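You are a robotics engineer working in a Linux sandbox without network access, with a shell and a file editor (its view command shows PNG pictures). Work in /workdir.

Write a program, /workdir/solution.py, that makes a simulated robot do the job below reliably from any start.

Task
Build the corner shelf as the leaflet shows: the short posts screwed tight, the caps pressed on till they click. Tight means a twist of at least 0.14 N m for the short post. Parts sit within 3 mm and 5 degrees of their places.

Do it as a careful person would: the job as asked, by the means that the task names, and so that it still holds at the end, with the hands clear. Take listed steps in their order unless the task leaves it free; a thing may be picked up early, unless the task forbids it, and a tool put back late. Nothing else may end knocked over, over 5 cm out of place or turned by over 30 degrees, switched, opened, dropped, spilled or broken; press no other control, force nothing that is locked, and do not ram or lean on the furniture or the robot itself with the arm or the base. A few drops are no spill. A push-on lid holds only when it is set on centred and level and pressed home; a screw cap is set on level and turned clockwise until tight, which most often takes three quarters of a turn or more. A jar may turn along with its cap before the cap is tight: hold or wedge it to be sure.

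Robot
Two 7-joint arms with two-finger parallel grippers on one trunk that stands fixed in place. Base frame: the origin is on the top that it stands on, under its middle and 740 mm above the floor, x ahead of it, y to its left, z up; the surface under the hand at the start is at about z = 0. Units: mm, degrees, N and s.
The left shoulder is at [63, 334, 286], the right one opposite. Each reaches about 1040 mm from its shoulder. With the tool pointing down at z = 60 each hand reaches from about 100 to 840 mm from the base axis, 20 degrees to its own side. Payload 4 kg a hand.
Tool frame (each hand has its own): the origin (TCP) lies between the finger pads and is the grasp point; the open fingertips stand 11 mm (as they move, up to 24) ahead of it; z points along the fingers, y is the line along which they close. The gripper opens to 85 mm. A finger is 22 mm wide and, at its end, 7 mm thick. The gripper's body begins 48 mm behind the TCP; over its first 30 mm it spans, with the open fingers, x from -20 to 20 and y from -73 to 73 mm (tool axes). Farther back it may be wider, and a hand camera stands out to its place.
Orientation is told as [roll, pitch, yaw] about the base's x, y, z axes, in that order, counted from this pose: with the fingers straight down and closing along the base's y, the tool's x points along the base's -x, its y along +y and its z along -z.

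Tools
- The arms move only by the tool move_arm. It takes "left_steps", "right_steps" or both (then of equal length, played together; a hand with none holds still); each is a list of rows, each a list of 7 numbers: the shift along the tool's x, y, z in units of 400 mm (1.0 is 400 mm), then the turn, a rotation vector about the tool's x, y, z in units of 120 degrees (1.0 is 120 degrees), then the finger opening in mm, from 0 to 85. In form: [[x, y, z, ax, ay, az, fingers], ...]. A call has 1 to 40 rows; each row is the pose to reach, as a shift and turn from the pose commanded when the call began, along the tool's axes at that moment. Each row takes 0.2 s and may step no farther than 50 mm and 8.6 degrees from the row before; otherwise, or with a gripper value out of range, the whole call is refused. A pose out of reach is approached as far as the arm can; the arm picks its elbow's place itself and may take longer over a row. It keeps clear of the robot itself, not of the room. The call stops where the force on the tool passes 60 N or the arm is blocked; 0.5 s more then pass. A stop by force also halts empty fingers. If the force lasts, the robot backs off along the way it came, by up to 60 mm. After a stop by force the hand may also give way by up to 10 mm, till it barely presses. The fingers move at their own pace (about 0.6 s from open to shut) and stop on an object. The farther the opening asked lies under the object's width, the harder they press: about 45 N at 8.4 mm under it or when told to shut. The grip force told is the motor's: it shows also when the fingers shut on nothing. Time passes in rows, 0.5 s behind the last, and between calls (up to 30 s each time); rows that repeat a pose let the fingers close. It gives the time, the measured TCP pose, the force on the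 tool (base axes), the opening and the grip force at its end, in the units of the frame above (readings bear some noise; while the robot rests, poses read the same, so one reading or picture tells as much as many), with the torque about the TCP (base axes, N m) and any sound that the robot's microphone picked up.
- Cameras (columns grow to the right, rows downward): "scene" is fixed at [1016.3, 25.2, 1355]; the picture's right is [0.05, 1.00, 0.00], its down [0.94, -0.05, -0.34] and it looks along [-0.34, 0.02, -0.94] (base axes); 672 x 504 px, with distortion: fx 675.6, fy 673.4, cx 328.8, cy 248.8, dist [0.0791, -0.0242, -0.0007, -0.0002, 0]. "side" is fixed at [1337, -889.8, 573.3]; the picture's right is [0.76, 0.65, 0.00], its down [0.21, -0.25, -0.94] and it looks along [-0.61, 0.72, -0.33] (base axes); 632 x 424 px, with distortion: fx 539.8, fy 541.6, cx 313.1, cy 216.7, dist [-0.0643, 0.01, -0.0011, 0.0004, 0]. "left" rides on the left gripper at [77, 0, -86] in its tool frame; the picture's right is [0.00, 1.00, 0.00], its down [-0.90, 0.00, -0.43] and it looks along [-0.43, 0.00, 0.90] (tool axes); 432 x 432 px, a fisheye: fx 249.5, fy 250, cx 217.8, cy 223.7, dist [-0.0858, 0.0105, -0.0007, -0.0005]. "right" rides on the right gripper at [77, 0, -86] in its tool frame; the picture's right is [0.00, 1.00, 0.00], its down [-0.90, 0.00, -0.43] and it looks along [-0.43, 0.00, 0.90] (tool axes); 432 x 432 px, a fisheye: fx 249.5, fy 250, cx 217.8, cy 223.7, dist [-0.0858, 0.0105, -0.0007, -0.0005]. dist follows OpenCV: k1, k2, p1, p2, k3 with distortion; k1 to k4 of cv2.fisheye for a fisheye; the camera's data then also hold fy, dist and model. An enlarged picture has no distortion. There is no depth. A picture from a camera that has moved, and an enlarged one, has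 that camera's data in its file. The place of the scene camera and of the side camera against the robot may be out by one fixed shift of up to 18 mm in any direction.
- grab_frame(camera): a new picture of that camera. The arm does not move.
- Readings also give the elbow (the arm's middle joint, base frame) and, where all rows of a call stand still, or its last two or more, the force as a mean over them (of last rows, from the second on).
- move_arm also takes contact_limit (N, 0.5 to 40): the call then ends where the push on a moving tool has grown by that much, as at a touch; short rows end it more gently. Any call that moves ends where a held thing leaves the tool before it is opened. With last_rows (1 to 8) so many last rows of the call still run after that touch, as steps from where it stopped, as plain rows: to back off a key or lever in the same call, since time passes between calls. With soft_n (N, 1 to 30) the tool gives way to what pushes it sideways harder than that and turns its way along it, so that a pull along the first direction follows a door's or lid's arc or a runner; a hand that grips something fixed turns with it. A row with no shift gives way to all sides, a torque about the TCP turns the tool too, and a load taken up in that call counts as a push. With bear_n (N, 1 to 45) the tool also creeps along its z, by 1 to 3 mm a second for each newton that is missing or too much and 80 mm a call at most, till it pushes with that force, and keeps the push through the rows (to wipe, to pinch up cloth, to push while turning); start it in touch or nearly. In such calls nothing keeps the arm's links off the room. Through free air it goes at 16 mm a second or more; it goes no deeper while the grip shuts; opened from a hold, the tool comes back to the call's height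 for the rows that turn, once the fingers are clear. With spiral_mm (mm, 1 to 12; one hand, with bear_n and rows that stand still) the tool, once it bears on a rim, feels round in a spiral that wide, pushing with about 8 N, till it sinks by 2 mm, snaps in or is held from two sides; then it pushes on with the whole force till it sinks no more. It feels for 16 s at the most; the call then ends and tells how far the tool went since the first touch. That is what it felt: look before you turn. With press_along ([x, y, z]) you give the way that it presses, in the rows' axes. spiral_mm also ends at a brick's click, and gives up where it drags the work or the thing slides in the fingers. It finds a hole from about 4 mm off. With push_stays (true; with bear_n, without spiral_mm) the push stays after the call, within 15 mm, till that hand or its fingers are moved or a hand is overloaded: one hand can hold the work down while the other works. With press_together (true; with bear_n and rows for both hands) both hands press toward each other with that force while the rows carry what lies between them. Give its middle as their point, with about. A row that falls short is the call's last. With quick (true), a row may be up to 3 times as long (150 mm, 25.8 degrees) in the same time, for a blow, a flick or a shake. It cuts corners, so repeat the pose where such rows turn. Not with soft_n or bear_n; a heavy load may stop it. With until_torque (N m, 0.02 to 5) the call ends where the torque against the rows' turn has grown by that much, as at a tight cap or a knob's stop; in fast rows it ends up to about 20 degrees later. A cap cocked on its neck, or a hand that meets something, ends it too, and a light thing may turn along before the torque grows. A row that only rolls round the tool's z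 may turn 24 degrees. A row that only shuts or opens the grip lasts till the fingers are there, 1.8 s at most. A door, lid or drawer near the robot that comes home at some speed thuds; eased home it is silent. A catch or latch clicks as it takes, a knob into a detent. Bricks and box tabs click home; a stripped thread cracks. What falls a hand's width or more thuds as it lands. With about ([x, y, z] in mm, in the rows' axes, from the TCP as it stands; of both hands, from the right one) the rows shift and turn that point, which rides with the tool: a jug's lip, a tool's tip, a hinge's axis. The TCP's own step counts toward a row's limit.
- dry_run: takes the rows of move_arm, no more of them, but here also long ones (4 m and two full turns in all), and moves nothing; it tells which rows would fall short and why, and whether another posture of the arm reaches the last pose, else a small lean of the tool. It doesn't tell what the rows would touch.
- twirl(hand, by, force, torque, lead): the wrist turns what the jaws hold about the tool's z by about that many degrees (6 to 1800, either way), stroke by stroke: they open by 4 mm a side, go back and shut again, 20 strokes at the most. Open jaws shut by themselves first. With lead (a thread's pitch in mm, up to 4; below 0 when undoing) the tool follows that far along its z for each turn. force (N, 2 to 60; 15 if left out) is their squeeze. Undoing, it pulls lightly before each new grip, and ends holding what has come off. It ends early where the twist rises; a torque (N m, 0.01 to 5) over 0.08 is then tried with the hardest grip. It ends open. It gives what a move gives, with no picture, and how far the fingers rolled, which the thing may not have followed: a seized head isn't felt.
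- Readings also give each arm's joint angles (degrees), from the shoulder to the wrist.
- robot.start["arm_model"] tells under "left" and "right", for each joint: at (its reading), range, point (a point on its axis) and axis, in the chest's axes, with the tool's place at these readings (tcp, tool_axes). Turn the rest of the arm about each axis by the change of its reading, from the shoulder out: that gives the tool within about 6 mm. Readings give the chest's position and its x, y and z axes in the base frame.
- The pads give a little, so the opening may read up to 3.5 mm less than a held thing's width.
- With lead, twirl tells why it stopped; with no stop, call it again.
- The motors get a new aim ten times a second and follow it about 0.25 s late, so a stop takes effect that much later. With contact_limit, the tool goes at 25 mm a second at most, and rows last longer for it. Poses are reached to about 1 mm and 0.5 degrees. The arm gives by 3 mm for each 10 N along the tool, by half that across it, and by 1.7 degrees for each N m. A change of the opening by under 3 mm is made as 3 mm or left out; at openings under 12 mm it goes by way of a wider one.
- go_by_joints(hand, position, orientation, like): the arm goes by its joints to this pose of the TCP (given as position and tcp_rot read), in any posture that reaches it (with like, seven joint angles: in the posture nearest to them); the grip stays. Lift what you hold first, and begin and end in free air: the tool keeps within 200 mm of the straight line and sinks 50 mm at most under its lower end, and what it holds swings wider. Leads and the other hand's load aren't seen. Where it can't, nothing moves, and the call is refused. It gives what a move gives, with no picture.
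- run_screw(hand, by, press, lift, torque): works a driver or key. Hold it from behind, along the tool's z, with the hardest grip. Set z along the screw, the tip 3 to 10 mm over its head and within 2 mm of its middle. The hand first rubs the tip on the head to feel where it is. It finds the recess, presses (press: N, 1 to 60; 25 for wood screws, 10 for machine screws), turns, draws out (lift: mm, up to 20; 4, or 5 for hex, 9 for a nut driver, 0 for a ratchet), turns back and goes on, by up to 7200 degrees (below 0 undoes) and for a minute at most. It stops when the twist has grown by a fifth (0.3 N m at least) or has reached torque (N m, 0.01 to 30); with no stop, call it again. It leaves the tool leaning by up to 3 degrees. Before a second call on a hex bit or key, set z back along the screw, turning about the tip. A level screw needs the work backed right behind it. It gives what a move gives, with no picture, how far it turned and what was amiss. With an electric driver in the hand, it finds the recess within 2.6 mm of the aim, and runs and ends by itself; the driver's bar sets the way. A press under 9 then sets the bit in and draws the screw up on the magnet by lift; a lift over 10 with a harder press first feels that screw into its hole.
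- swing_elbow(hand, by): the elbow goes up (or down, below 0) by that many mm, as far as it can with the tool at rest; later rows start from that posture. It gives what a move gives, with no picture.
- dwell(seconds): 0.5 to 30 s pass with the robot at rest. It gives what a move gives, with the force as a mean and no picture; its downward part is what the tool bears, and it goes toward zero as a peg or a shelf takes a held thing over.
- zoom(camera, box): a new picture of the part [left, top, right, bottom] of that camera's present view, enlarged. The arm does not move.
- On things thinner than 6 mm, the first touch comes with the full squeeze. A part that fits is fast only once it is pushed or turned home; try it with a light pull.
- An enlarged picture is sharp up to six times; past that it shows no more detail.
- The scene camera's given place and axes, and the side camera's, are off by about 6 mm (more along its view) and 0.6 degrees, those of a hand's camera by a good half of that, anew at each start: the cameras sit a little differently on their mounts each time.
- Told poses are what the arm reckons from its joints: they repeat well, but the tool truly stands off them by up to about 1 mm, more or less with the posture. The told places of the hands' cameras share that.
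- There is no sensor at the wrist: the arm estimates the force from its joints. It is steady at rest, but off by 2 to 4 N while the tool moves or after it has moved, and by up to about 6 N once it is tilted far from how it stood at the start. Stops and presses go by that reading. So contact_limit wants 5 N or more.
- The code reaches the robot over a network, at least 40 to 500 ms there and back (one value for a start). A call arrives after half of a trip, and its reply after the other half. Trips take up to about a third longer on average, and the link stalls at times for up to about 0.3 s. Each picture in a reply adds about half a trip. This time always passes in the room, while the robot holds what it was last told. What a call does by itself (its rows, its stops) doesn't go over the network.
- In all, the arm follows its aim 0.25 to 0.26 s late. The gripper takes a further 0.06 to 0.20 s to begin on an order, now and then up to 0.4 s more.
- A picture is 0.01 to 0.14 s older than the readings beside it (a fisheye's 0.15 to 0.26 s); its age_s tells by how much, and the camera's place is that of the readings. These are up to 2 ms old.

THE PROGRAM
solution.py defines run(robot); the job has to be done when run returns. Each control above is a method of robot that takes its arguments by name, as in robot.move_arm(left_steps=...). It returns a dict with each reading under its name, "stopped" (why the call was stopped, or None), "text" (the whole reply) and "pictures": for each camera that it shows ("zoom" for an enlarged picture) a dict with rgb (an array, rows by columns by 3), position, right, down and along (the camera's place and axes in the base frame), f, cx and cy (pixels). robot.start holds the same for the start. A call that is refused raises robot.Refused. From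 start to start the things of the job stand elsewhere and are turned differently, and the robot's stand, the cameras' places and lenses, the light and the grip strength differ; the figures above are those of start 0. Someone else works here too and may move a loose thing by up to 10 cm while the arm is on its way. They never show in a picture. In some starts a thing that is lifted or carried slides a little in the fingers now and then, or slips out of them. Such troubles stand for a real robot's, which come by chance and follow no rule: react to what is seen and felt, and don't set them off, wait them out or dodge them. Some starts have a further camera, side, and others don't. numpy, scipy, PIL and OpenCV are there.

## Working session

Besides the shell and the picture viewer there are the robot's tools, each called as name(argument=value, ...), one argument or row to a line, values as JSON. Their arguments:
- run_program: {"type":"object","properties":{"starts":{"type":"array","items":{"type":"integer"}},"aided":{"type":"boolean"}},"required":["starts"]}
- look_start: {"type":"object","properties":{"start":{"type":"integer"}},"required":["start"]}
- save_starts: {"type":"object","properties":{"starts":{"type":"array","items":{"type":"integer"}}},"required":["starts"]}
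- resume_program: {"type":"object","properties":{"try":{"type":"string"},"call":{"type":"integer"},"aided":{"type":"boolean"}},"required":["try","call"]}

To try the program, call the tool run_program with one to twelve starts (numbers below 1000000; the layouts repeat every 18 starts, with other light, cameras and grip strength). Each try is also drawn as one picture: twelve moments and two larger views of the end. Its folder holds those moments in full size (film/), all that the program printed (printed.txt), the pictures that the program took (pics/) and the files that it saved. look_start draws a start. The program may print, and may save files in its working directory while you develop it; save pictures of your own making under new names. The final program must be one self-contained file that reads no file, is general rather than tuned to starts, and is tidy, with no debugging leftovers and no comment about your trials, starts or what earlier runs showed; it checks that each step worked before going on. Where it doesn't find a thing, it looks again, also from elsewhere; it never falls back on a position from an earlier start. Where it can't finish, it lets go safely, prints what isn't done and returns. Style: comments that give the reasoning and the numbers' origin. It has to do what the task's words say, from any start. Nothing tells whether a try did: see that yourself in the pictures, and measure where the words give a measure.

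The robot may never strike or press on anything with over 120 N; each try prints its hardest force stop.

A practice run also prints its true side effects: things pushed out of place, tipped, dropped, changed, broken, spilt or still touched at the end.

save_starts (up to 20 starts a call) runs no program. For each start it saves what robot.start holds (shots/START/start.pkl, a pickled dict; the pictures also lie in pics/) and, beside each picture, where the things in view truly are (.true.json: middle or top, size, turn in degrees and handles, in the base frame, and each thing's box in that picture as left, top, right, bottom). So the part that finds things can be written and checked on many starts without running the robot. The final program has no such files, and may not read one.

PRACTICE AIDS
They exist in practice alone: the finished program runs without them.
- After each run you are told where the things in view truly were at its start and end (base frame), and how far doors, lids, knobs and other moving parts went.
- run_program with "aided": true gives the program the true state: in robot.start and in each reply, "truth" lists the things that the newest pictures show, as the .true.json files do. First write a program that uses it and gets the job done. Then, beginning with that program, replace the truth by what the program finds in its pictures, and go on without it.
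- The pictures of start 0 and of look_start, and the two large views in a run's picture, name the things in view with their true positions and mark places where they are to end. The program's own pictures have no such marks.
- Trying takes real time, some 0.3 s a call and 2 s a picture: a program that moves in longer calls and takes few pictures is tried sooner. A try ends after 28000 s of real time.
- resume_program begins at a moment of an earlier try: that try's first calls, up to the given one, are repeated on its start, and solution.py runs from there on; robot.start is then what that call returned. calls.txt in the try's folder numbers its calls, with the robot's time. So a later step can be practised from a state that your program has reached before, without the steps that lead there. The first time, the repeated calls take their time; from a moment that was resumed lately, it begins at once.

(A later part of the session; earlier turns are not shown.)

```bash
cd /workdir/dev && cat c_shapes.py d_vision.py d2_spot.py
```

```text
# ---------------------------------------------------------------------------------------------
# Shapes. Sizes (mm) are measured on the kit's parts with the hand cameras.
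# ---------------------------------------------------------------------------------------------

TIER_RADIUS, PLATE, LIP_TOP, LIP_THICK, LIP_LONG = 170.0, 9.0, 25.0, 5.0, 167.0
SEATS = np.array([[26.0, 26.0, PLATE], [141.0, 26.0, PLATE], [26.0, 141.0, PLATE]])   # holes or studs
HOLE_RADIUS, STUD_HEIGHT = 6.8, 11.0
BOARD_TOP, TABLE_TOP = -8.0, -23.0     # heights from the bottom tier's underside: it has feet
BOARD = np.array([[-30.0, -315.0], [290.0, 485.0]])     # the kit board, from the same corner
TABLE_EDGE = vec(333, -375)                             # where the table ends: ahead, and to the right
LONG_PINS = [(235, y, BOARD_TOP) for y in (290, 355, 420)]      # the board's pins for the long posts


def ring(radius, z, count=24, centre=(0, 0), span=None):
    a = np.radians(np.linspace(0, span or 360, count, endpoint=span is not None))
    return np.c_[centre[0] + radius * np.cos(a), centre[1] + radius * np.sin(a), np.full(count, z)]


def lathe(profile, centre=(0, 0)):
    return np.vstack([ring(radius, z, centre=centre) for z, radius in profile])


def corners(low, high):
    return np.array(list(itertools.product(*zip(low, high))), float)


def extruded(plan, z, bottom, top):
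    """Signed distance to a prism, from the signed distance to its ground plan."""
    upright = np.maximum(bottom - z, z - top)
    return np.hypot(np.maximum(plan, 0), np.maximum(upright, 0)) + np.minimum(np.maximum(plan, upright), 0)


def to_box(points, low, high):
    out = np.maximum(np.subtract(low, points), points - high)
    return np.linalg.norm(np.maximum(out, 0), axis=1) + np.minimum(out.max(axis=1), 0)


def to_cylinder(points, radius, bottom, top, centre=(0, 0)):
    return extruded(np.hypot(*(points[:, :2] - centre).T) - radius, points[:, 2], bottom, top)


def box_skin(low, high, spacing):
    """Points on the faces of a box."""
    ticks = [np.linspace(a, b, int(np.ceil((b - a) / spacing)) + 1) for a, b in zip(low, high)]
    grid = np.stack(np.meshgrid(*ticks), -1).reshape(-1, 3)
    return grid[to_box(grid, low, high) > -1e-6]


class Round:
    """A turned part: origin in the middle of its foot, z along its axis."""

    def __init__(self, name, tone, *profiles, faces=()):
        self.name, self.tone, self.profiles, self.faces = name, tone, profiles, faces
        self.pieces = [lathe(profile) for profile in profiles]
        self.radius = max(radius for _, radius in profiles[0])
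        self.width = 2 * self.radius
        self.straight, self.body, self.height = profiles[0][1][0], profiles[0][-1][0], profiles[-1][-1][0]
        self.middle = Z * self.height / 2
        self.size = float(np.hypot(self.height / 2, self.radius))
        self.skin = np.vstack([ring(np.interp(z, *np.array(profile).T), z, 12) for profile in profiles
                               for z in np.linspace(profile[0][0], profile[-1][0], 2 + int((profile[-1][0] - profile[0][0]) / 6))])

    def distance(self, points):
        return np.min([to_cylinder(points, max(r for _, r in profile), profile[0][0], profile[-1][0])
                       for profile in self.profiles], axis=0)

    def edges(self, eye, project):
        found = [(*outline(self.pieces, project, 1.5), self.tone)]
        for z, radius, facing, tone in self.faces:
            if unit(eye - Z * z)[2] * facing > 0.3:
                found.append((*outline([ring(radius, z)], project, 1.5), tone))
        return found


class Tier:
    """A quarter disc with a lip on both straight sides: origin under its square corner."""
    lips = [((0, 0, PLATE), (LIP_LONG, LIP_THICK, LIP_TOP)), ((0, 0, PLATE), (LIP_THICK, LIP_LONG, LIP_TOP))]
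    middle, size, width = vec(72, 72, PLATE), 125.0, LIP_THICK

    def __init__(self, name, studded):
        self.name, self.studded = name, studded
        plate = [np.vstack([ring(TIER_RADIUS, z, 40, span=90), Z * z]) for z in (0, PLATE)]
        self.pieces = [np.vstack(plate)] + [corners(*lip) for lip in self.lips]
        grid = box_skin((0, 0, 0), (TIER_RADIUS, TIER_RADIUS, PLATE), 12)
        self.skin = np.vstack(plate + [grid[np.hypot(*grid.T[:2]) < TIER_RADIUS]] + [box_skin(*lip, 12) for lip in self.lips])

    def distance(self, points):
        x, y, z = points.T
        plan = np.maximum(np.hypot(np.maximum(x, 0), np.maximum(y, 0)) - TIER_RADIUS, -np.minimum(x, y))
        found = [extruded(plan, z, 0, PLATE)] + [to_box(points, *lip) for lip in self.lips]
        if self.studded:
            found += [to_cylinder(points, 4, 0, PLATE + STUD_HEIGHT, seat[:2]) for seat in SEATS]
        return np.min(found, axis=0)

    def edges(self, eye, project):
        found = [(*outline(self.pieces, project, 5), "wood")]
        for seat in SEATS:
            if self.studded:
                stud = lathe([(PLATE, 4), (PLATE + STUD_HEIGHT - 2, 4), (PLATE + STUD_HEIGHT, 2.8)], seat)
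                points, normals = outline([stud], project, 1.2)
                found.append((points, -normals, "wood"))
                continue
            # What one sees through a hole is bounded by its upper and its lower rim in turn.
            rims = [ring(HOLE_RADIUS, z, centre=seat) for z in (0, PLATE)]
            for rim, other in (rims, rims[::-1]):
                points, normals = outline([rim], project, 1.2)
                seen = within(project(other[hull(project(other))]), project(points))
                found.append((points[seen], -normals[seen], "wood"))
        return found


BOTTOM, HOLED = Tier("bottom tier", True), Tier("holed tier", False)
SHORT = Round("short post", "dark", [(0, 11.6), (70, 11.6)], [(70, 5.8), (92, 5.8), (95, 3.8)])
LONG = Round("long post", "pale", [(0, 11.9), (95, 11.9)], [(95, 5.8), (110, 5.8), (113, 3.8)])
# A cap shows its flat top as a crease in the cone round it, or else the shade in its socket.
CAP = Round("cap", "dark", [(0, 13), (13.7, 13), (18, 8)], faces=[(18, 8, 1, "crease"), (0, 6.3, -1, "shade")])
# What each round part goes onto, as far as it stands out of the tier.
PEGS = {SHORT: Round("stud", "peg", [(0, 4), (9, 4), (STUD_HEIGHT, 2.8)]),
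        LONG: Round("short post's spigot", "peg", [(0, 5.8), (13, 5.8), (16, 3.8)]),
        CAP: Round("long post's spigot", "peg", [(0, 5.8), (6, 5.8), (9, 3.8)])}
# How high each comes to rest on its peg before it is screwed or pressed home.
PROUD = {SHORT: 5.5, LONG: 0.5, CAP: 2.5}


class Block:
    """A box-shaped piece of the furniture."""

    def __init__(self, low, high):
        self.low, self.high = vec(*low), vec(*high)
        self.middle, self.size = (self.low + self.high) / 2, norm(self.high - self.low) / 2

    def distance(self, points):
        return to_box(points, self.low, self.high)


class Part:
    def __init__(self, kind, pose):
        self.kind, self.pose, self.built = kind, pose, False

    @property
    def middle(self):
        return self.pose(self.kind.middle)

    @property
    def tilt(self):
        return angle(self.pose.axis, Z)


def fingertip(opening):
    """How far the tips stand ahead of the TCP: 11 mm when open, then on an arc of 57.5 mm."""
    return float(np.sqrt(57.5 ** 2 - (opening / 2 - 5.7) ** 2) - 33)


def gripper_boxes(opening):
    """Boxes that enclose the hand in its tool frame, each with a fitting spacing of test points."""
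    half, tip = opening / 2, fingertip(opening)
    finger = [((-11, half, tip - 38), (11, half + 7.5, tip), 3.5),          # pad
              ((-8, half + 7, tip - 38), (8, half + 13.5, tip - 7), 4),     # its carrier
              ((-15, half, tip - 58), (15, half + 33, tip - 37), 7),        # joint behind it
              ((-20, 12, -60), (20, half + 16, tip - 50), 8),               # inner link
              ((-15, half + 16, -64), (15, half + 44, tip - 54), 9),        # outer link
              ((-15, 30, -92), (15, 70, -58), 10)]                          # knuckle
    mirrored = [((lo[0], -hi[1], lo[2]), (hi[0], -lo[1], hi[2]), step) for lo, hi, step in finger]
    return finger + mirrored + [((-20, -38, -85), (20, 38, -48), 10),       # palm
                                ((-62, -42, -150), (42, 42, -80), 15),      # body with its plug
                                ((42, -22, -125), (100, 22, -74), 12),      # camera
                                ((-48, -48, -355), (48, 48, -150), 24),     # wrist
                                ((48, -48, -185), (85, 48, -150), 18)]      # the wrist's own housing


@functools.lru_cache(maxsize=None)
def gripper_skin(opening):
    return np.vstack([box_skin(*box) for box in gripper_boxes(opening)])


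# ---------------------------------------------------------------------------------------------
# Vision: the outlines of the known shapes are fitted to the edges in enlarged pictures.
# ---------------------------------------------------------------------------------------------

def hull(pixels):
    return cv2.convexHull(pixels.astype(np.float32), returnPoints=False).ravel()


def within(polygon, pixels):
    side = unit(np.roll(polygon, -1, 0) - polygon)
    off = pixels[:, None] - polygon
    return (side[:, 0] * off[..., 1] - side[:, 1] * off[..., 0] > 0).all(axis=1)


def outline(pieces, project, spacing):
    """Points on the silhouette of convex pieces, and their outward normals in the picture."""
    rims = [piece[hull(project(piece))] for piece in pieces]
    points, normals = [], []
    for rim in rims:
        loop = np.vstack([rim, rim[:1]])
        way = np.r_[0, np.cumsum(np.linalg.norm(np.diff(loop, axis=0), axis=1))]
        at = np.arange(spacing / 2, way[-1], spacing)
        k = np.searchsorted(way, at) - 1
        spots = loop[k] + (loop[k + 1] - loop[k]) * ((at - way[k]) / (way[k + 1] - way[k]))[:, None]
        outward = unit(np.diff(project(loop), axis=0))[k] @ [[0, -1], [1, 0]]
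        free = np.ones(len(at), bool)
        for other in rims:
            if other is not rim:
                free &= ~within(project(other), project(spots) + 0.05 * outward)
        points.append(spots[free])
        normals.append(outward[free])
    return np.vstack(points), np.vstack(normals)


def camera_pose(picture):
    axes = np.array([picture["right"], picture["down"], picture["along"]]).T
    return Pose(picture["position"], Rotation.from_matrix(axes).as_matrix())


class Camera:
    """A camera's place on whatever carries it; `error` is found by calibration."""

    def __init__(self, picture, told):
        self.told, self.error = told, np.zeros(6)
        self.mat = None     # how the board's grey-blue mat looks to this camera
        self.lens = {key: value for key, value in picture.items() if key != "rgb"}
        self.size = np.array(picture["rgb"].shape[1::-1])

    @property
    def mount(self):
        return self.told.nudged(self.error)

    def box(self, carrier, points):
        """The part of the camera's own (distorted) picture that holds the points."""
        lens = self.lens
        matrix = np.array([[lens["f"], 0, lens["cx"]], [0, lens.get("fy", lens["f"]), lens["cy"]], [0, 0, 1]])
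        seen = (carrier @ self.mount).inv()(points)
        seen[:, 2] = np.maximum(seen[:, 2], 0.5 * np.hypot(*seen.T[:2]))
        model = cv2.fisheye if lens.get("model") == "fisheye" else cv2
        dist = np.array(lens.get("dist", np.zeros(4)), float)
        pixels = model.projectPoints(seen[None], np.zeros(3), np.zeros(3), matrix, dist)[0].reshape(-1, 2)
        # Past six times an enlarged picture gains nothing.
        half = np.clip(np.ptp(pixels, axis=0), self.size / 6, self.size) / 2
        middle = np.clip((pixels.min(0) + pixels.max(0)) / 2, half, self.size - half)
        return [int(round(v)) for v in (*(middle - half), *(middle + half))]


class View:
    """An enlarged (pinhole) picture. A fourth channel is 0 where the hand hides the scene."""

    def __init__(self, picture, camera, carrier, opening=None):
        self.camera, self.carrier = camera, carrier
        self.f, self.centre = picture["f"], vec(picture["cx"], picture["cy"])
        rgb = cv2.GaussianBlur(picture["rgb"].astype(np.float32), (0, 0), 1.0)
        self.image = np.dstack([rgb, np.ones_like(rgb[..., 0])])
        if opening is not None:
            for low, high, _ in gripper_boxes(opening)[:13]:
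                self.hide(carrier(corners(np.subtract(low, 1.5), np.add(high, 1.5))))

    @property
    def pose(self):
        return self.carrier @ self.camera.mount

    def pixels(self, seen):
        return seen[..., :2] / np.maximum(seen[..., 2:], 5) * self.f + self.centre

    def project(self, points):
        return self.pixels(self.pose.inv()(points))

    def hide(self, points):
        """Marks what a convex thing covers as unknown."""
        pixels = self.project(points)
        known = self.image[..., 3].copy()
        cv2.fillConvexPoly(known, pixels[hull(pixels)].astype(np.int32), 0)
        self.image[..., 3] = known

    def without(self, parts):
        """A copy in which these parts count as unknown, since they may hide others."""
        view = copy.copy(self)
        view.image = self.image.copy()
        for part in parts:
            for piece in part.kind.pieces:
                view.hide(part.pose(piece))
        return view

    def shows(self, part):
        """The share of a part that is in the picture."""
        return float(self.sample(self.project(part.pose(part.kind.skin))[None])[..., 3].mean())

    def sample(self, pixels):
        return cv2.remap(self.image, pixels.astype(np.float32), None, cv2.INTER_LINEAR, borderValue=0)


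def ramp(value, low, high):
    return np.clip((value - low) / (high - low), 0, 1)


def contrast(tone, step, colour):
    """How well a change of colour from inside to outside suits the edge of a thing of this tone.
    Shares of the colour are used, which depend neither on the exposure nor on the colour cast.
    A shadow's edge changes the lightness but hardly the warmth, so warmth counts double."""
    share = step / (colour + 5)
    lighter, warmer = share.mean(axis=-1), share[..., 0] - share[..., 2]
    return {"dark": lambda: lighter + 2 * np.abs(warmer),
            "pale": lambda: np.maximum(-lighter, 0) + 2 * np.abs(warmer),
            "wood": lambda: -1.5 * warmer,
            "peg": lambda: 1.5 * warmer,
            "crease": lambda: 2 * np.abs(lighter),
            "shade": lambda: lighter}[tone]()


def shades(colour):
    """Lightness and warmth (red over blue), as logarithms."""
    log = np.log(colour[..., :3] + 5)
    return np.stack([log.mean(axis=-1), log[..., 0] - log[..., 2]], -1)


def suits(tone, inside, outside, mat):
    """How well the colours at an edge suit a thing of this tone (0 to 1). Against the mat the dark parts
    are 0.15 to 0.5 darker, the pale ones 0.2 to 0.55 lighter, both 0.1 warmer; wood is 0.3 warmer or more.
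    Next to wood the glossy parts mirror it, but still stay cooler than it."""
    if tone not in ("dark", "pale"):
        return 1.0
    (light, warm), (light_out, warm_out) = (np.moveaxis(shades(colour) - mat, -1, 0) for colour in (inside, outside))
    plain = ramp(light if tone == "pale" else -light, 0, 0.15) * ramp(warm, 0.3, 0.2)
    mirroring = ramp(light if tone == "pale" else light_out - light, 0, 0.15) * ramp(warm, 0.1, 0.2) * ramp(warm_out - warm, 0.05, 0.15)
    return np.maximum(plain, mirroring)


def match_edges(kind, pose, view, reach):
    """Looks up to `reach` mm to both sides of the expected outline. Gives, for each point of it
    that is in sight, the way to the edge (mm), the edge's strength (0 to 1) and how that way
    changes with the part's pose and with the camera's."""
    relative = view.pose.inv() @ pose
    scale = view.f / relative(kind.middle)[2]                      # pixels for each mm
    pace = max(0.7, reach * scale / 30)
    gap = max(2, int(round(max(0.4, reach / 8) * scale / pace)))
    count = int(np.ceil(reach * scale / pace)) + 1
    ticks = np.arange(-count - gap, count + gap + 1) * pace
    found = []
    for points, normals, tone in kind.edges(relative.inv().p, lambda p: view.pixels(relative(p))):
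        if not len(points):
            continue
        seen = relative(points)
        line = view.sample(view.pixels(seen)[:, None] + ticks[:, None] * normals[:, None])
        inner, outer = line[:, :-2 * gap], line[:, 2 * gap:]
        known = np.minimum(inner, outer)[..., 3] > 0.999
        step, colour = (outer - inner)[..., :3], (outer + inner)[:, 1:-1, :3] / 2
        # Neighbours are judged against the same colour, or the peak would lean to the dark side.
        before, here, after = (contrast(tone, step[:, k:step.shape[1] - 2 + k], colour) for k in range(3))
        way = ticks[gap + 1:-gap - 1] + pace * 0.5 * (before - after) / np.minimum(before - 2 * here + after, -1e-6)
        way = way * seen[:, 2:] / view.f
        peak = (here >= before) & (here > after) & known[:, :-2] & known[:, 2:]
        # Grain gives steps of about 0.04, a clear edge 0.2 or more.
        quality = np.where(peak, np.tanh(np.maximum(here - 0.04, 0) / 0.15), 0)
        sides = (view.sample(view.pixels(seen)[:, None] + (ticks[gap + 1:-gap - 1, None] + off * scale) * normals[:, None]) for off in (-2, 2))
        quality = quality * suits(tone, *sides, view.camera.mat)
        best = np.arange(len(points)), (quality * np.exp(-np.minimum(way / reach, 5) ** 2)).argmax(axis=1)
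        push = np.c_[normals, -(normals * seen[:, :2]).sum(axis=1) / seen[:, 2]]
        own = push @ relative.R
        rows = np.c_[np.where(quality[best] > 0, way[best], 0), quality[best],
                     own, np.radians(np.cross(points - kind.middle, own)), -push, -np.radians(np.cross(seen, push))]
        found.append(rows[known[:, count]])
    rows = np.vstack(found)
    return rows[:, 0], rows[:, 1], rows[:, 2:8], rows[:, 8:]


def shifted(kind, pose, change):
    """A pose changed in its own axes, the turn taken about the part's middle."""
    return pose @ Pose(kind.middle).nudged(change) @ Pose(-kind.middle)


def support(kind, pose, views):
    """The share of the visible outline that lies on an edge (to 0.5 mm or a pixel). It is a
    geometric mean over the pictures, since a wrong reading may well suit one of them."""
    shares = []
    for view in views:
        slack = max(0.5, norm(view.pose.p - pose.p) / view.f)
        way, quality = match_edges(kind, pose, view, 2 * slack)[:2]
        if len(way) > 10 or isinstance(kind, Round):
            shares.append((quality * np.exp(-0.5 * (way / slack) ** 2)).sum() / max(len(way), 25))
    return float(np.prod(shares) ** (1 / len(shares))) if shares else 0.0


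def fit(kind, pose, views, doubt=(20, 20, 20, 30, 30, 30), reaches=(6, 6, 4, 4, 2.5, 1.5, 1, 1), camera=None):
    """Robust Gauss-Newton fit of a pose. `doubt` is how far it may stray, in mm and degrees
    along its own axes. With `camera`, that camera's mounting error is solved for as well."""
    stiffness = 1 / np.r_[doubt, (4, 4, 4, 0.5, 0.5, 0.5)] ** 2
    strayed = np.r_[np.zeros(6), camera.error if camera else np.zeros(6)]
    size = 12 if camera else 6
    for reach in reaches:
        way, quality, by_pose, by_camera = (np.concatenate(column) for column in
                                            zip(*(match_edges(kind, pose, view, reach) for view in views)))
        J, change = np.c_[by_pose, by_camera][:, :size], np.zeros(size)
        for slack in (reach / 2, reach / 3, reach / 4):
            weight = quality / (1 + ((way - J @ change) / slack) ** 2) ** 2 / max(reach, 1)
            change = np.linalg.solve(J.T @ (J * weight[:, None]) + np.diag(stiffness[:size]),
                                     J.T @ (weight * way) - (stiffness * strayed)[:size])
        pose = shifted(kind, pose, change[:6])
        strayed[:size] += change
        if camera:
            camera.error = strayed[6:].copy()
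    return pose


def placed(kind, middle, axis=Z, spin=0.0):
    R = swing(Z, axis) @ turn(Z * spin)
    return Pose(middle - R @ kind.middle, R)


@functools.lru_cache(maxsize=None)
def attitudes(kind):
    """The ways in which a part can come to rest, about the origin, its lowest point at z = 0."""
    if isinstance(kind, Tier):
        return [placed(kind, Z * PLATE, Z, spin) for spin in range(0, 360, 4)]
    tilts = (0, 45, 90, 135, 180) if kind is CAP else (0, 90)
    poses = [placed(kind, np.zeros(3), turn(heading(way) * tilt) @ Z) for tilt in tilts
             for way in (range(0, 360, 30 if kind is CAP else 6) if tilt % 180 else [0])]
    return [pose + Z * -pose(kind.skin)[:, 2].min() for pose in poses]


def spot(view, kind, poses, centre, half, cell=2.0, count=3):
    """Slides the outline of each attitude over a level patch of the room, `half` mm to all sides
    of `centre`. Gives the best places as (share of the outline that lies on edges, pose)."""
    eye, level = view.pose.p, centre[2] + min(pose(kind.middle)[2] for pose in poses)

    def flatten(points):
        return ((eye + (points - eye) * (level - eye[2]) / (points[:, 2:] - eye[2])) - centre)[:, :2] / cell

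    outlines = []
    for pose in poses:
        pose = pose + centre
        parts = kind.edges(pose.inv()(eye), lambda p: flatten(pose(p)))
        marks = [(tone, int(round(bearing(normal) / 22.5)) % 16, *np.rint(at).astype(int))
                 for points, normals, tone in parts if len(points) for at, normal in zip(flatten(pose(points)), normals)]
        outlines.append((pose, marks[::1 + len(marks) // 100]))
    inner = int(half / cell)
    rim = max(max(abs(i), abs(j)) for _, marks in outlines for _, _, i, j in marks)
    ticks = (np.arange(4 * (inner + rim) + 2) / 2 - inner - rim - 0.25) * cell
    plane = np.dstack([*np.meshgrid(centre[0] + ticks, centre[1] + ticks, indexing="ij"), np.full((len(ticks),) * 2, level)])
    patch = cv2.resize(view.sample(view.project(plane)), None, fx=0.5, fy=0.5, interpolation=cv2.INTER_AREA)
    known = cv2.erode(patch[..., 3], np.ones((3, 3))) > 0.999
    colour = cv2.blur(patch[..., :3], (3, 3))
    slope = np.stack([cv2.Sobel(patch[..., :3], -1, *order) / 4 for order in ((0, 1), (1, 0))], -1)

    @functools.lru_cache(maxsize=None)
    def response(tone, way):
        along, across = (slope @ heading(22.5 * way + extra)[:2].astype(np.float32) for extra in (0, 90))
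        strength = contrast(tone, along, colour) - np.maximum(contrast(tone, across, colour), contrast(tone, -across, colour))
        sides = (np.roll(patch, np.rint(off * heading(22.5 * way)[:2]).astype(int), (0, 1)) for off in (1.5, -1.5))
        strength = np.tanh(np.maximum(strength - 0.03, 0) / 0.2) * known * suits(tone, *sides, view.camera.mat)
        return (strength + cv2.dilate(strength, np.ones((3, 3)))) / 2

    side = 2 * inner + 1
    scores = np.array([sum(response(tone, way)[rim + i:rim + i + side, rim + j:rim + j + side]
                           for tone, way, i, j in marks) / len(marks) for _, marks in outlines])
    found = []
    for _ in range(count):
        k, i, j = np.unravel_index(scores.argmax(), scores.shape)
        found.append((float(scores[k, i, j]), outlines[k][0] + cell * vec(i - inner, j - inner, 0)))
        # Like attitudes nearby are the same find; unlike ones stay, as rival readings of it.
        alike = [angle(pose.axis, poses[k].axis) < 40 for pose in poses]
        near = int(min(kind.size, 60) / 2 / cell)
        scores[alike, max(i - near, 0):i + near + 1, max(j - near, 0):j + near + 1] = 0
    return found
```

```bash
cd /workdir/dev && cat e_room.py f_eyes.py
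```

```text
# ---------------------------------------------------------------------------------------------
# The room, as far as it is known, and the choice of grips in it.
# ---------------------------------------------------------------------------------------------

class Room:
    def __init__(self, base):
        self.base, self.parts = base, [base]
        self.jig, self.board = base.pose, base.pose.p[2] + BOARD_TOP
        base.built = True
        self.snags = []         # grips at which the fingers have met something that is not in this record
        blocks = [((12, -15, -8), (158, 0, 6)), ((-15, 12, -8), (0, 158, 6)),                # the jig's bars
                  ((-500, -900, -23), (91, -383, 59)), ((-500, -900, -23), (130, -420, 170)),   # a chest of drawers
                  ((-500, 520, -23), (200, 900, 170))]                                       # the next workplace
        blocks += [((231, y - 4, -8), (239, y + 4, 0)) for y in (-250, -185, -120, 25, 85, 145)]      # storage pins
        blocks += [((x - 6, y - 6, z), (x + 6, y + 6, 10)) for x, y, z in LONG_PINS]
        blocks += [((x, y, -8), (x + 11, y + 77, 17)) for x in (39, 108) for y in (-222, 287)]        # the tiers' rests
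        stop = Part(Block((170, -17, -8), (184, 17, 6)), base.pose @ Pose(R=turn(45 * Z)))
        self.leaflet = Part(Block((-150, -140, 0), (0, 310, 310)), base.pose @ Pose((-50, 0, -23), turn(-22 * Y)))
        self.fixtures = [Part(Block(*block), base.pose) for block in blocks] + [stop, self.leaflet]

    def loose(self, kind):
        return [part for part in self.parts if part.kind is kind and not part.built]

    def printed(self, part):
        """The leaflet's pictures of the parts look much like the parts."""
        return self.leaflet.kind.distance(self.leaflet.pose.inv()([part.middle]))[0] < 30

    def height(self, points):
        """How far the nearest of the points is off the table and the board."""
        local = self.jig.inv()(points)
        local = local[local[:, 2] < local[:, 2].min() + 20]
        return min(local[:, 2].min() - TABLE_TOP, to_box(local, (*BOARD[0], -99), (*BOARD[1], BOARD_TOP)).min())

    def gap(self, points, skip=(), enough=25.0):
        """How far the nearest of the points is off all things, up to `enough`."""
        low, high = points.min(axis=0), points.max(axis=0)
        for thing in self.parts + self.fixtures:
            middle, reach = thing.middle, thing.kind.size + max(enough, 0)
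            if thing not in skip and norm(middle - np.clip(middle, low, high)) < reach:
                near = points[((points - middle) ** 2).sum(axis=1) < reach ** 2]
                if len(near):
                    enough = min(enough, thing.kind.distance(thing.pose.inv()(near)).min())
        return float(enough)

    def floor(self, point):
        """The place under a point at which a part would lie: on a tier, or else on the board."""
        tops = [tier.middle[2] for tier in self.parts if isinstance(tier.kind, Tier) and tier.middle[2] < point[2]
                and tier.kind.distance(tier.pose.inv()([(*point[:2], tier.middle[2] - 4)]))[0] < 0]
        return vec(*point[:2], max(tops, default=self.board))

    def floating(self, part):
        """How far a part is off what could bear it; below 0 if it sticks in that."""
        def below(thing):
            if isinstance(thing.kind, Block):
                return thing.pose(thing.kind.high)[2] < part.middle[2]
            return thing is not part and (thing.built or isinstance(thing.kind, Tier)) and thing.middle[2] < part.middle[2]

        points = part.pose(part.kind.skin)
        return min(self.height(points), self.gap(points, [thing for thing in self.parts + self.fixtures if not below(thing)], 60))

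    def way_out(self, part, cloud=None):
        """The least level shift after which a part (or a cloud of points) can be lifted: it may lie under a tier's edge."""
        cloud = part.pose(part.kind.skin) if cloud is None else cloud
        least = min(self.gap(cloud, [part]), 2.5) - 1
        for length, way in [(0, 0), *itertools.product(range(10, 100, 10), range(0, 360, 30))]:
            path = [heading(way) * length + Z * up for up in range(5, 45, 6)] + [heading(way) * along for along in range(length, 0, -8)]
            if all(self.gap(cloud + shift, [part], 5) > least for shift in path):
                return heading(way) * (length and length + 5)
        return None

    def rest(self, part, eye):
        """Pictures tell the depth least well, but a loose part rests on something, mostly flat."""
        for axis in (Z, -Z, part.pose.axis * (1, 1, 0) + 1e-9):
            if angle(part.pose.axis, axis) < 4:
                part.pose = Pose(part.middle, swing(part.pose.axis, axis) @ part.pose.R) @ Pose(-part.kind.middle)
        ray = part.middle - eye
        part.pose = part.pose + ray * -np.clip(self.floating(part), -3, 3) / ray[2]

    def free_places(self, part, count=5):
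        """Roomy spots on the board, apart from each other."""
        spots = self.jig([(x, y, BOARD_TOP) for x in range(100, 270, 12) for y in range(-280, 330, 12)])
        room = np.array([self.gap(spot[None] + 5 * Z, [part], 60) for spot in spots])
        room -= 0.02 * np.linalg.norm(spots - self.jig((180, 85, 0)), axis=1)
        for _ in range(count):
            best = spots[room.argmax()]
            room[np.linalg.norm(spots - best, axis=1) < 70] = -np.inf
            yield best


MOST_LEAN = 56.0       # beyond this the wrist comes down among the things on the board
SLANTS = [0] + [sign * slant for slant in (15, 30, 37, 45, 53, 60, 75, 90, 105, 120, 135) for sign in (1, -1)]
HOVER = 45.0           # the hand stops this far short of a grip, and looks once more


@functools.lru_cache(maxsize=None)
def holds(kind, slant):
    """Tool poses in a round part's frame, the jaws across it and `slant` degrees off its axis,
    each with a cost that grows as less of the pads bears on it and as its weight gains leverage."""
    R, tip, straight = DOWN @ turn(Y * slant), fingertip(kind.width), kind.straight
    band = np.array([(x, 0, z) for x in (-2.5, 0, 2.5) for z in np.arange(0.5, straight)])
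    found = []
    # Leaning that way, the camera looks down the part's axis: it cannot judge its tilt, and it hides the peg.
    blind = (15 <= slant <= 60) * (1.5 if kind is CAP else 4)
    for at in ([7.0] if kind is CAP else straight * vec(0.3, 0.5, 0.7, 0.87)):
        for depth in ((14.0,) if slant == 0 and kind is not CAP else (-1, 1, 3, 5, 7, 9)):
            for aside in ((0, -8, 8) if kind is CAP else (0,)):
                hold = Pose(Z * at - R @ vec(aside, 0, tip - depth), R)
                x, _, z = hold.inv()(band).T
                bearing_on = band[(abs(x) < 10.5) & (z < tip - 0.5) & (z > tip - 37)]
                length = len(bearing_on) / 3
                if length >= 4 and kind.distance(hold(gripper_skin(round(2 * kind.radius + 8)))).min() > 2:
                    lever = (bearing_on[:, 2].mean() - 0.55 * straight) * np.sin(np.radians(slant))
                    slight = max(1 - length / min(straight, 20), 0)
                    found.append((blind + 3 * slight ** 2 + (lever / 30) ** 2 + (aside / 14) ** 2, hold))
    return found


def spun(pose, hold):
    """The tool poses that a hold gives on a round part: any way round if the part stands,
    with the jaws level if it lies. Each comes with the cost of its lean."""
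    if abs(pose.axis[2]) > 0.96:
        spins = range(0, 360, 15)
    else:
        spins = bearing(pose.R[2]) + vec(0, 180)
    tools = (pose @ Pose(R=turn(Z * spin)) @ hold for spin in spins)
    return [((angle(tool.axis, -Z) / 60) ** 2, tool) for tool in tools if angle(tool.axis, -Z) < MOST_LEAN]


def cheapest(options, judge):
    """Of (cost, option) pairs, the one that is cheapest once `judge` has added its part.
    `judge` gives (further cost, result) and is slow, so hopeless options are not judged."""
    best = np.inf, None
    for cost, option in sorted(options, key=lambda pair: pair[0]):
        if cost > best[0] - 0.1:
            break
        further, result = judge(option)
        if cost + further < best[0]:
            best = cost + further, result
    return best


def strain(hand, *poses):
    """Cost of the arm's posture at these poses."""
    cost = 0.0
    for pose in poses:
        q = hand.posture(pose)
        if q is None:
            return np.inf
        cost = max(cost, max(1 - hand.chain.margin(q) / 25, 0) + max(1 - q[5] / 35, 0) + abs(q[2]) / 50)
    return cost


def crowding(room, hand, part, tool):
    """Cost of opening and shutting the jaws round a part at this tool pose, and how wide they may open."""
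    width = part.kind.width
    if norm(hand.wrist(tool)) > REACH or room.height(tool(gripper_skin(round(width)))) < 1.3:
        return np.inf, None
    if any(norm(tool.p - snag.p) < 12 and norm(rotvec(tool.R.T @ snag.R)) < 20 for snag in room.snags):
        return np.inf, None
    best = np.inf, None
    for extra, cost in ((14, 0), (9, 0.3), (5, 1.0)):
        skin = gripper_skin(round(width + extra))
        points = np.vstack([(tool + tool.axis * -back)(skin) for back in (0, 15, 30)])
        gap = room.gap(points, [part], 10)
        if gap > 1 and room.height(points) > 1.3:
            best = min(best, (cost + 3 * (1 - gap / 10) ** 2, (tool, width + extra)), key=lambda pair: pair[0])
        if best[0] < 0.3:
            break
    if best[1] is None:
        return best
    return best[0] + strain(hand, tool, tool + tool.axis * -HOVER), best[1]


class Transfer:
    """How a part gets from where it is to a goal."""

    def __init__(self, hand, part, hold, pick, place):
        self.hand, self.part, self.hold = hand, part, hold
        (self.pick, self.pick_opening), (self.place, self.place_opening) = pick, place
        self.goal = self.place @ hold.inv()

    def undone(self):
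        """The transfer that puts the part back."""
        return Transfer(self.hand, self.part, self.hold, *[(self.pick, self.pick_opening)] * 2)

    def aimed(self, goal):
        """The tool pose that puts the part at a goal, for how it really sits in the hand."""
        carried = self.hand.carried
        if isinstance(self.part.kind, Tier):
            return goal @ carried.inv()
        R = swing(self.place.R @ carried.axis, goal.axis) @ self.place.R
        return Pose(goal.p - R @ carried.p, R)


def gripping(room, hands, part, pose, slants):
    """Cost of the best grip at one of these slants, if the part lay in this pose."""
    options = [(cost + lean, (hand, tool)) for slant in slants for cost, hold in holds(part.kind, slant)
               for lean, tool in spun(pose, hold) for hand in hands]
    return cheapest(options, lambda option: crowding(room, option[0], part, option[1]))[0]


STRADDLE = 13.0        # at this opening the fingertips ride on a lying post's back without touching its neighbour


def plan_drag(room, hands, part):
    """How to slide a hemmed-in part to where it can be gripped: (hand, tool pose on its back, shift)."""
    kind, skin = part.kind, part.pose(part.kind.skin)
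    spots = [part.middle] if kind is CAP else part.pose([Z * kind.body * share for share in (0.6, 0.35, 0.85)])
    sides = bearing(part.pose.axis) + np.arange(0, 360, 180 if 45 < part.tilt < 135 else 45)
    lift = Z * (fingertip(STRADDLE) + (kind.middle[2] if abs(part.pose.axis[2]) > 0.7 else kind.radius - 2))
    tools = [(hand, Pose(spot + lift, down(side))) for spot in spots for side in sides
             for hand in sorted(hands, key=lambda hand: -hand.side * spot[1])]
    least = min(room.gap(skin, [part]), 1) - 2

    def judge(shift):
        path = np.linspace(0, shift, 8)
        if any(room.gap(skin + step, [part], 5) < least or room.height(skin + step) < -2.5 for step in path):
            return np.inf, None
        for hand, tool in tools:
            swept = np.vstack([tool(gripper_skin(STRADDLE)) + step for step in path])
            if room.gap(swept, [part], 5) > 1 and room.height(swept) > 1.3 and strain(hand, tool, tool + shift) < np.inf:
                return gripping(room, [hand], part, part.pose + shift, (0, 90, -90)), (hand, tool, shift)
        return np.inf, None

    shifts = [heading(bearing(part.pose.axis) + way) * length for way in range(0, 360, 15) for length in (15, 30, 50, 70)]
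    brink = [((TABLE_EDGE - room.jig.inv()(part.middle + shift)[:2]) * (1, -1)).min() for shift in shifts]
    return cheapest([(norm(shift) / 30 + 20 / spare, shift) for shift, spare in zip(shifts, brink) if spare > 12], judge)[1]


def plan_transfer(room, hands, part, goals):
    """The cheapest transfer of a round part to one of the goals (poses with costs), and its cost."""
    def judge(option):
        hand, hold, picks = option
        pick_cost, pick = cheapest(picks, lambda tool: crowding(room, hand, part, tool))
        if pick is None:
            return np.inf, None
        places = [(cost + lean + 0.3 * (norm(hand.wrist(tool)) > 640), tool) for cost, goal in goals for lean, tool in spun(goal, hold)]
        place_cost, place = cheapest(places, lambda tool: crowding(room, hand, part, tool))
        return pick_cost + place_cost - leans[id(hold)], place and Transfer(hand, part, hold, pick, place)

    options, leans = [], {}
    for slant in SLANTS if goals else ():
        for cost, hold in holds(part.kind, slant):
            picks, places = spun(part.pose, hold), spun(goals[0][1], hold)
            if not (picks and places):
                break
            leans[id(hold)] = min(lean for lean, _ in picks) + min(lean for lean, _ in places)
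            options += [(cost + leans[id(hold)] + 0.5 * (hand.side * part.middle[1] < 0), (hand, hold, picks)) for hand in hands]
    return cheapest(options, judge)


def plan_tier(room, hands, tier, goal):
    """A tier is held by a lip, level with its centre of mass (72 mm from the corner) so that it does not swing."""
    def judge(option):
        hand, hold = option
        (pick_cost, pick), (place_cost, place) = (crowding(room, hand, tier, pose @ hold) for pose in (tier.pose, goal))
        return pick_cost + place_cost, pick and place and Transfer(hand, tier, hold, pick, place)

    options, height = [], PLATE + 2.5 + fingertip(LIP_THICK)
    for along, (way, lip), back in itertools.product((72, 62, 85, 100), ((0, X), (90, Y)), (0, 180)):
        hold = Pose(lip * along + (X + Y - lip) * LIP_THICK / 2 + Z * height, down(way + back))
        options += [(abs(along - 72) / 15 + back / 180 + 0.5 * (hand.side * tier.middle[1] < 0), (hand, hold)) for hand in hands]
    return cheapest(options, judge)


# ---------------------------------------------------------------------------------------------
# Getting about and looking.
# ---------------------------------------------------------------------------------------------

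class Mishap(Exception):
    """A step went wrong in a way that a fresh look and another go may mend."""


class OutOfSight(Mishap):
    """The hand cannot get its camera over a place."""


def free_way(room, hand, goal, long_way):
    """Rows that go up, across and down, no higher than needed: what may slip should not fall far.
    An empty hand keeps above the tallest part, in case one stands where none is known."""
    cloud, least = gripper_skin(round(hand.width)), LONG.height + 15
    if hand.held:
        cloud, least = np.vstack([cloud, hand.carried(hand.held.kind.skin)]), 18

    def free(pose):
        return room is None or room.height(pose(cloud)) >= least and room.gap(pose(cloud), [hand.held]) >= 18

    for height in np.arange(min(hand.aim.p[2], goal.p[2]), 460, 20):
        ends = [hand.drawn_in(pose + Z * max(height - pose.p[2], 0)) for pose in (hand.aim, goal)]
        if all(map(free, ends)):
            way = [hand.drawn_in(pose) for pose in glide(*ends, long_way)]
            if all(map(free, way)):
                return line(hand.aim, ends[0]) + way + line(ends[1], goal)
    return None


def change_posture(hand, goal):
    """Goes by the joints to a place high above the goal, with the tool upright so that it does not swing low."""
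    start, end = (hand.drawn_in(Pose((*pose.p[:2], 400), swing(pose.axis, -Z) @ pose.R)) for pose in (hand.aim, goal))
    hand.move(hand.drawn_in(hand.aim + Z * max(330 - hand.aim.p[2], 0)), start)
    try:
        hand.jump(end)
    except hand.robot.Refused:
        hand.jump(hand.home)
        hand.jump(end)


def travel(room, hand, goal):
    """Takes the hand to a pose, round all that is known to be in the way."""
    for attempt in range(3):
        ways = [way for way in (free_way(room, hand, goal, long_way) for long_way in (False, True)) if way]
        # The robot would sooner contort its arm than let the last joint run out, so the easy way round comes first.
        ways.sort(key=lambda way: not hand.chain.follows(way, hand.joints))
        way = next(filter(hand.reaches, ways), None)
        if way is None and attempt == 0:
            change_posture(hand, goal)
        elif ways and hand.play(way or ways[0]):
            return
        elif hand.reply["stopped"]:
            raise Mishap(f"the {hand.name} hand was stopped on its way: {hand.reply['stopped']}")
    raise Mishap(f"the {hand.name} hand did not get to its goal")


def snap(hand, *frames):
    """An enlarged picture of each set of points, once the arm has come to rest."""
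    hand.rest()
    boxes = [hand.camera.box(hand.pose, points) for points in frames]
    pictures = [hand.robot.zoom(camera=hand.name, box=box)["pictures"]["zoom"] for box in boxes]
    # A picture's axes are told with more digits than the tool's.
    return [View(picture, hand.camera, Pose(hand.pose.p, camera_pose(picture).R @ hand.camera.told.R.T), hand.width)
            for picture in pictures]


def camera_at(hand, place, side, lean=0.0):
    """The tool pose that puts the hand's camera at a place."""
    R = down(side, lean)
    return Pose(place - R @ hand.camera.mount.p, R)


def dome(centre, radius):
    return lathe([(0, radius), (0.6 * radius, 0.7 * radius)]) + centre


def look(room, hand, centre, radius, skip, frames):
    """Pictures from two places above, 30 degrees apart. The fingers leave a window of 28 degrees to
    either side of the tool's direction, which sets the distance; from 245 mm they clear a standing long post."""
    def judge(option):
        side, eyes = option
        tools = [camera_at(hand, eye, side) for eye in eyes]
        if any(norm(hand.wrist(tool)) > REACH or room.gap(tool(gripper_skin(85))) < 20 for tool in tools):
            return np.inf, None
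        blocked = sum(room.gap(np.linspace(centre + Z * 12, eye, 40), skip, 8) < 8 for eye in eyes)
        return blocked + strain(hand, *tools), tools

    options, now = [], bearing(hand.aim.R[:, 0])
    for side, further, aside in itertools.product(range(0, 360, 45), (0, 50, 120, 200), range(-1, 8)):
        distance = max(245, 2.2 * radius) + further
        middle = centre + Z * distance + (aside >= 0) * heading(45 * aside) * 0.25 * distance
        if (middle - centre) @ heading(side) > radius - 0.5 * distance:
            eyes = sorted((middle + heading(side + way) * 0.27 * distance for way in (90, -90)), key=lambda eye: norm(eye - hand.aim.p))
            options.append((further / 100 + 0.4 * (aside >= 0) + abs(wrap(side - now)) / 400, (side, eyes)))
    tools = cheapest(options, judge)[1]
    if tools is None:
        raise OutOfSight(f"the {hand.name} hand cannot look there")
    views = []
    for tool in tools:
        travel(room, hand, tool)
        views += snap(hand, *frames)
    return views


def readings(room, kind, views, centre, half, known):
    """Ways to read close-ups as a round part of this kind that rests near `centre`: (merit, part).
    The poses of the parts that were known there are tried as well."""
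    def tried(pose):
        pose = fit(kind, pose, views, (3, 3, 3, 6, 6, 6), (3, 2, 1.5))
        part = Part(kind, fit(kind, pose, views, reaches=(1.5, 1, 1)))
        return support(kind, part.pose, views) * np.exp(-(room.floating(part) / 10) ** 2), part

    starts = [part.pose for part in known if part.kind is kind]
    for view in views:
        for score, seen in spot(view, kind, attitudes(kind), centre, half, 1.5, 4 + int(half / 15)):
            # One picture leaves the depth open: the part may be down on the table, or lean from the board's edge.
            ray = seen(kind.middle) - view.pose.p
            leans = [(-8, -14), (-8, 14)] if kind is not CAP and abs(seen.axis[2]) < 0.5 else [(-8, 0)]
            for drop, lean in [(0, 0), (-15, 0)] + leans:
                pose = placed(kind, seen(kind.middle) + ray * drop / ray[2], turn(np.cross(Z, seen.axis) * lean) @ seen.axis)
                if score > 0.3 and abs(room.floating(Part(kind, pose))) < 6:
                    starts.append(pose)
    found = [tried(pose) for pose in starts]
    # A hard shadow along one side can draw a fit off, and one end may lie on something: doubtful ones are begun again.
    if found and max(merit for merit, _ in found) < 0.55:
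        for pose in starts[:1] + starts[len(starts) // 2:][:1]:
            found += [tried(pose + heading(way) * 3) for way in range(0, 360, 60)]
            found += [tried(placed(kind, pose(kind.middle) + Z * 8, turn(np.cross(Z, pose.axis) * lean) @ pose.axis)) for lean in (-14, 14)]
    # A post's body suits either way round, so the spigot has to decide.
    if kind is not CAP:
        found += [tried(part.pose @ Pose(Z * kind.body, turn(X * 180))) for merit, part in found if merit > 0.4 and part.tilt > 45]
    return [(merit, part) for merit, part in found if not room.printed(part)]


def tier_reading(room, views, centre, heights):
    """The best way to read two wide pictures as a loose tier near `centre`, however it leans: (merit, part)."""
    found = [(0.0, None)]
    for view, height in itertools.product(views, heights):
        for _, pose in spot(view, HOLED, attitudes(HOLED), vec(*centre[:2], height), 70, 3, 2):
            pose = fit(HOLED, pose, views, (30, 30, 30, 20, 20, 10), (16, 12, 8, 6, 4, 3, 2, 1.5, 1, 1))
            if all(norm(pose.p - other.pose.p) > 12 for other in room.parts if isinstance(other.kind, Tier)):
                found.append((support(HOLED, pose, views), Part(HOLED, pose)))
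    return max(found, key=lambda entry: entry[0])
```

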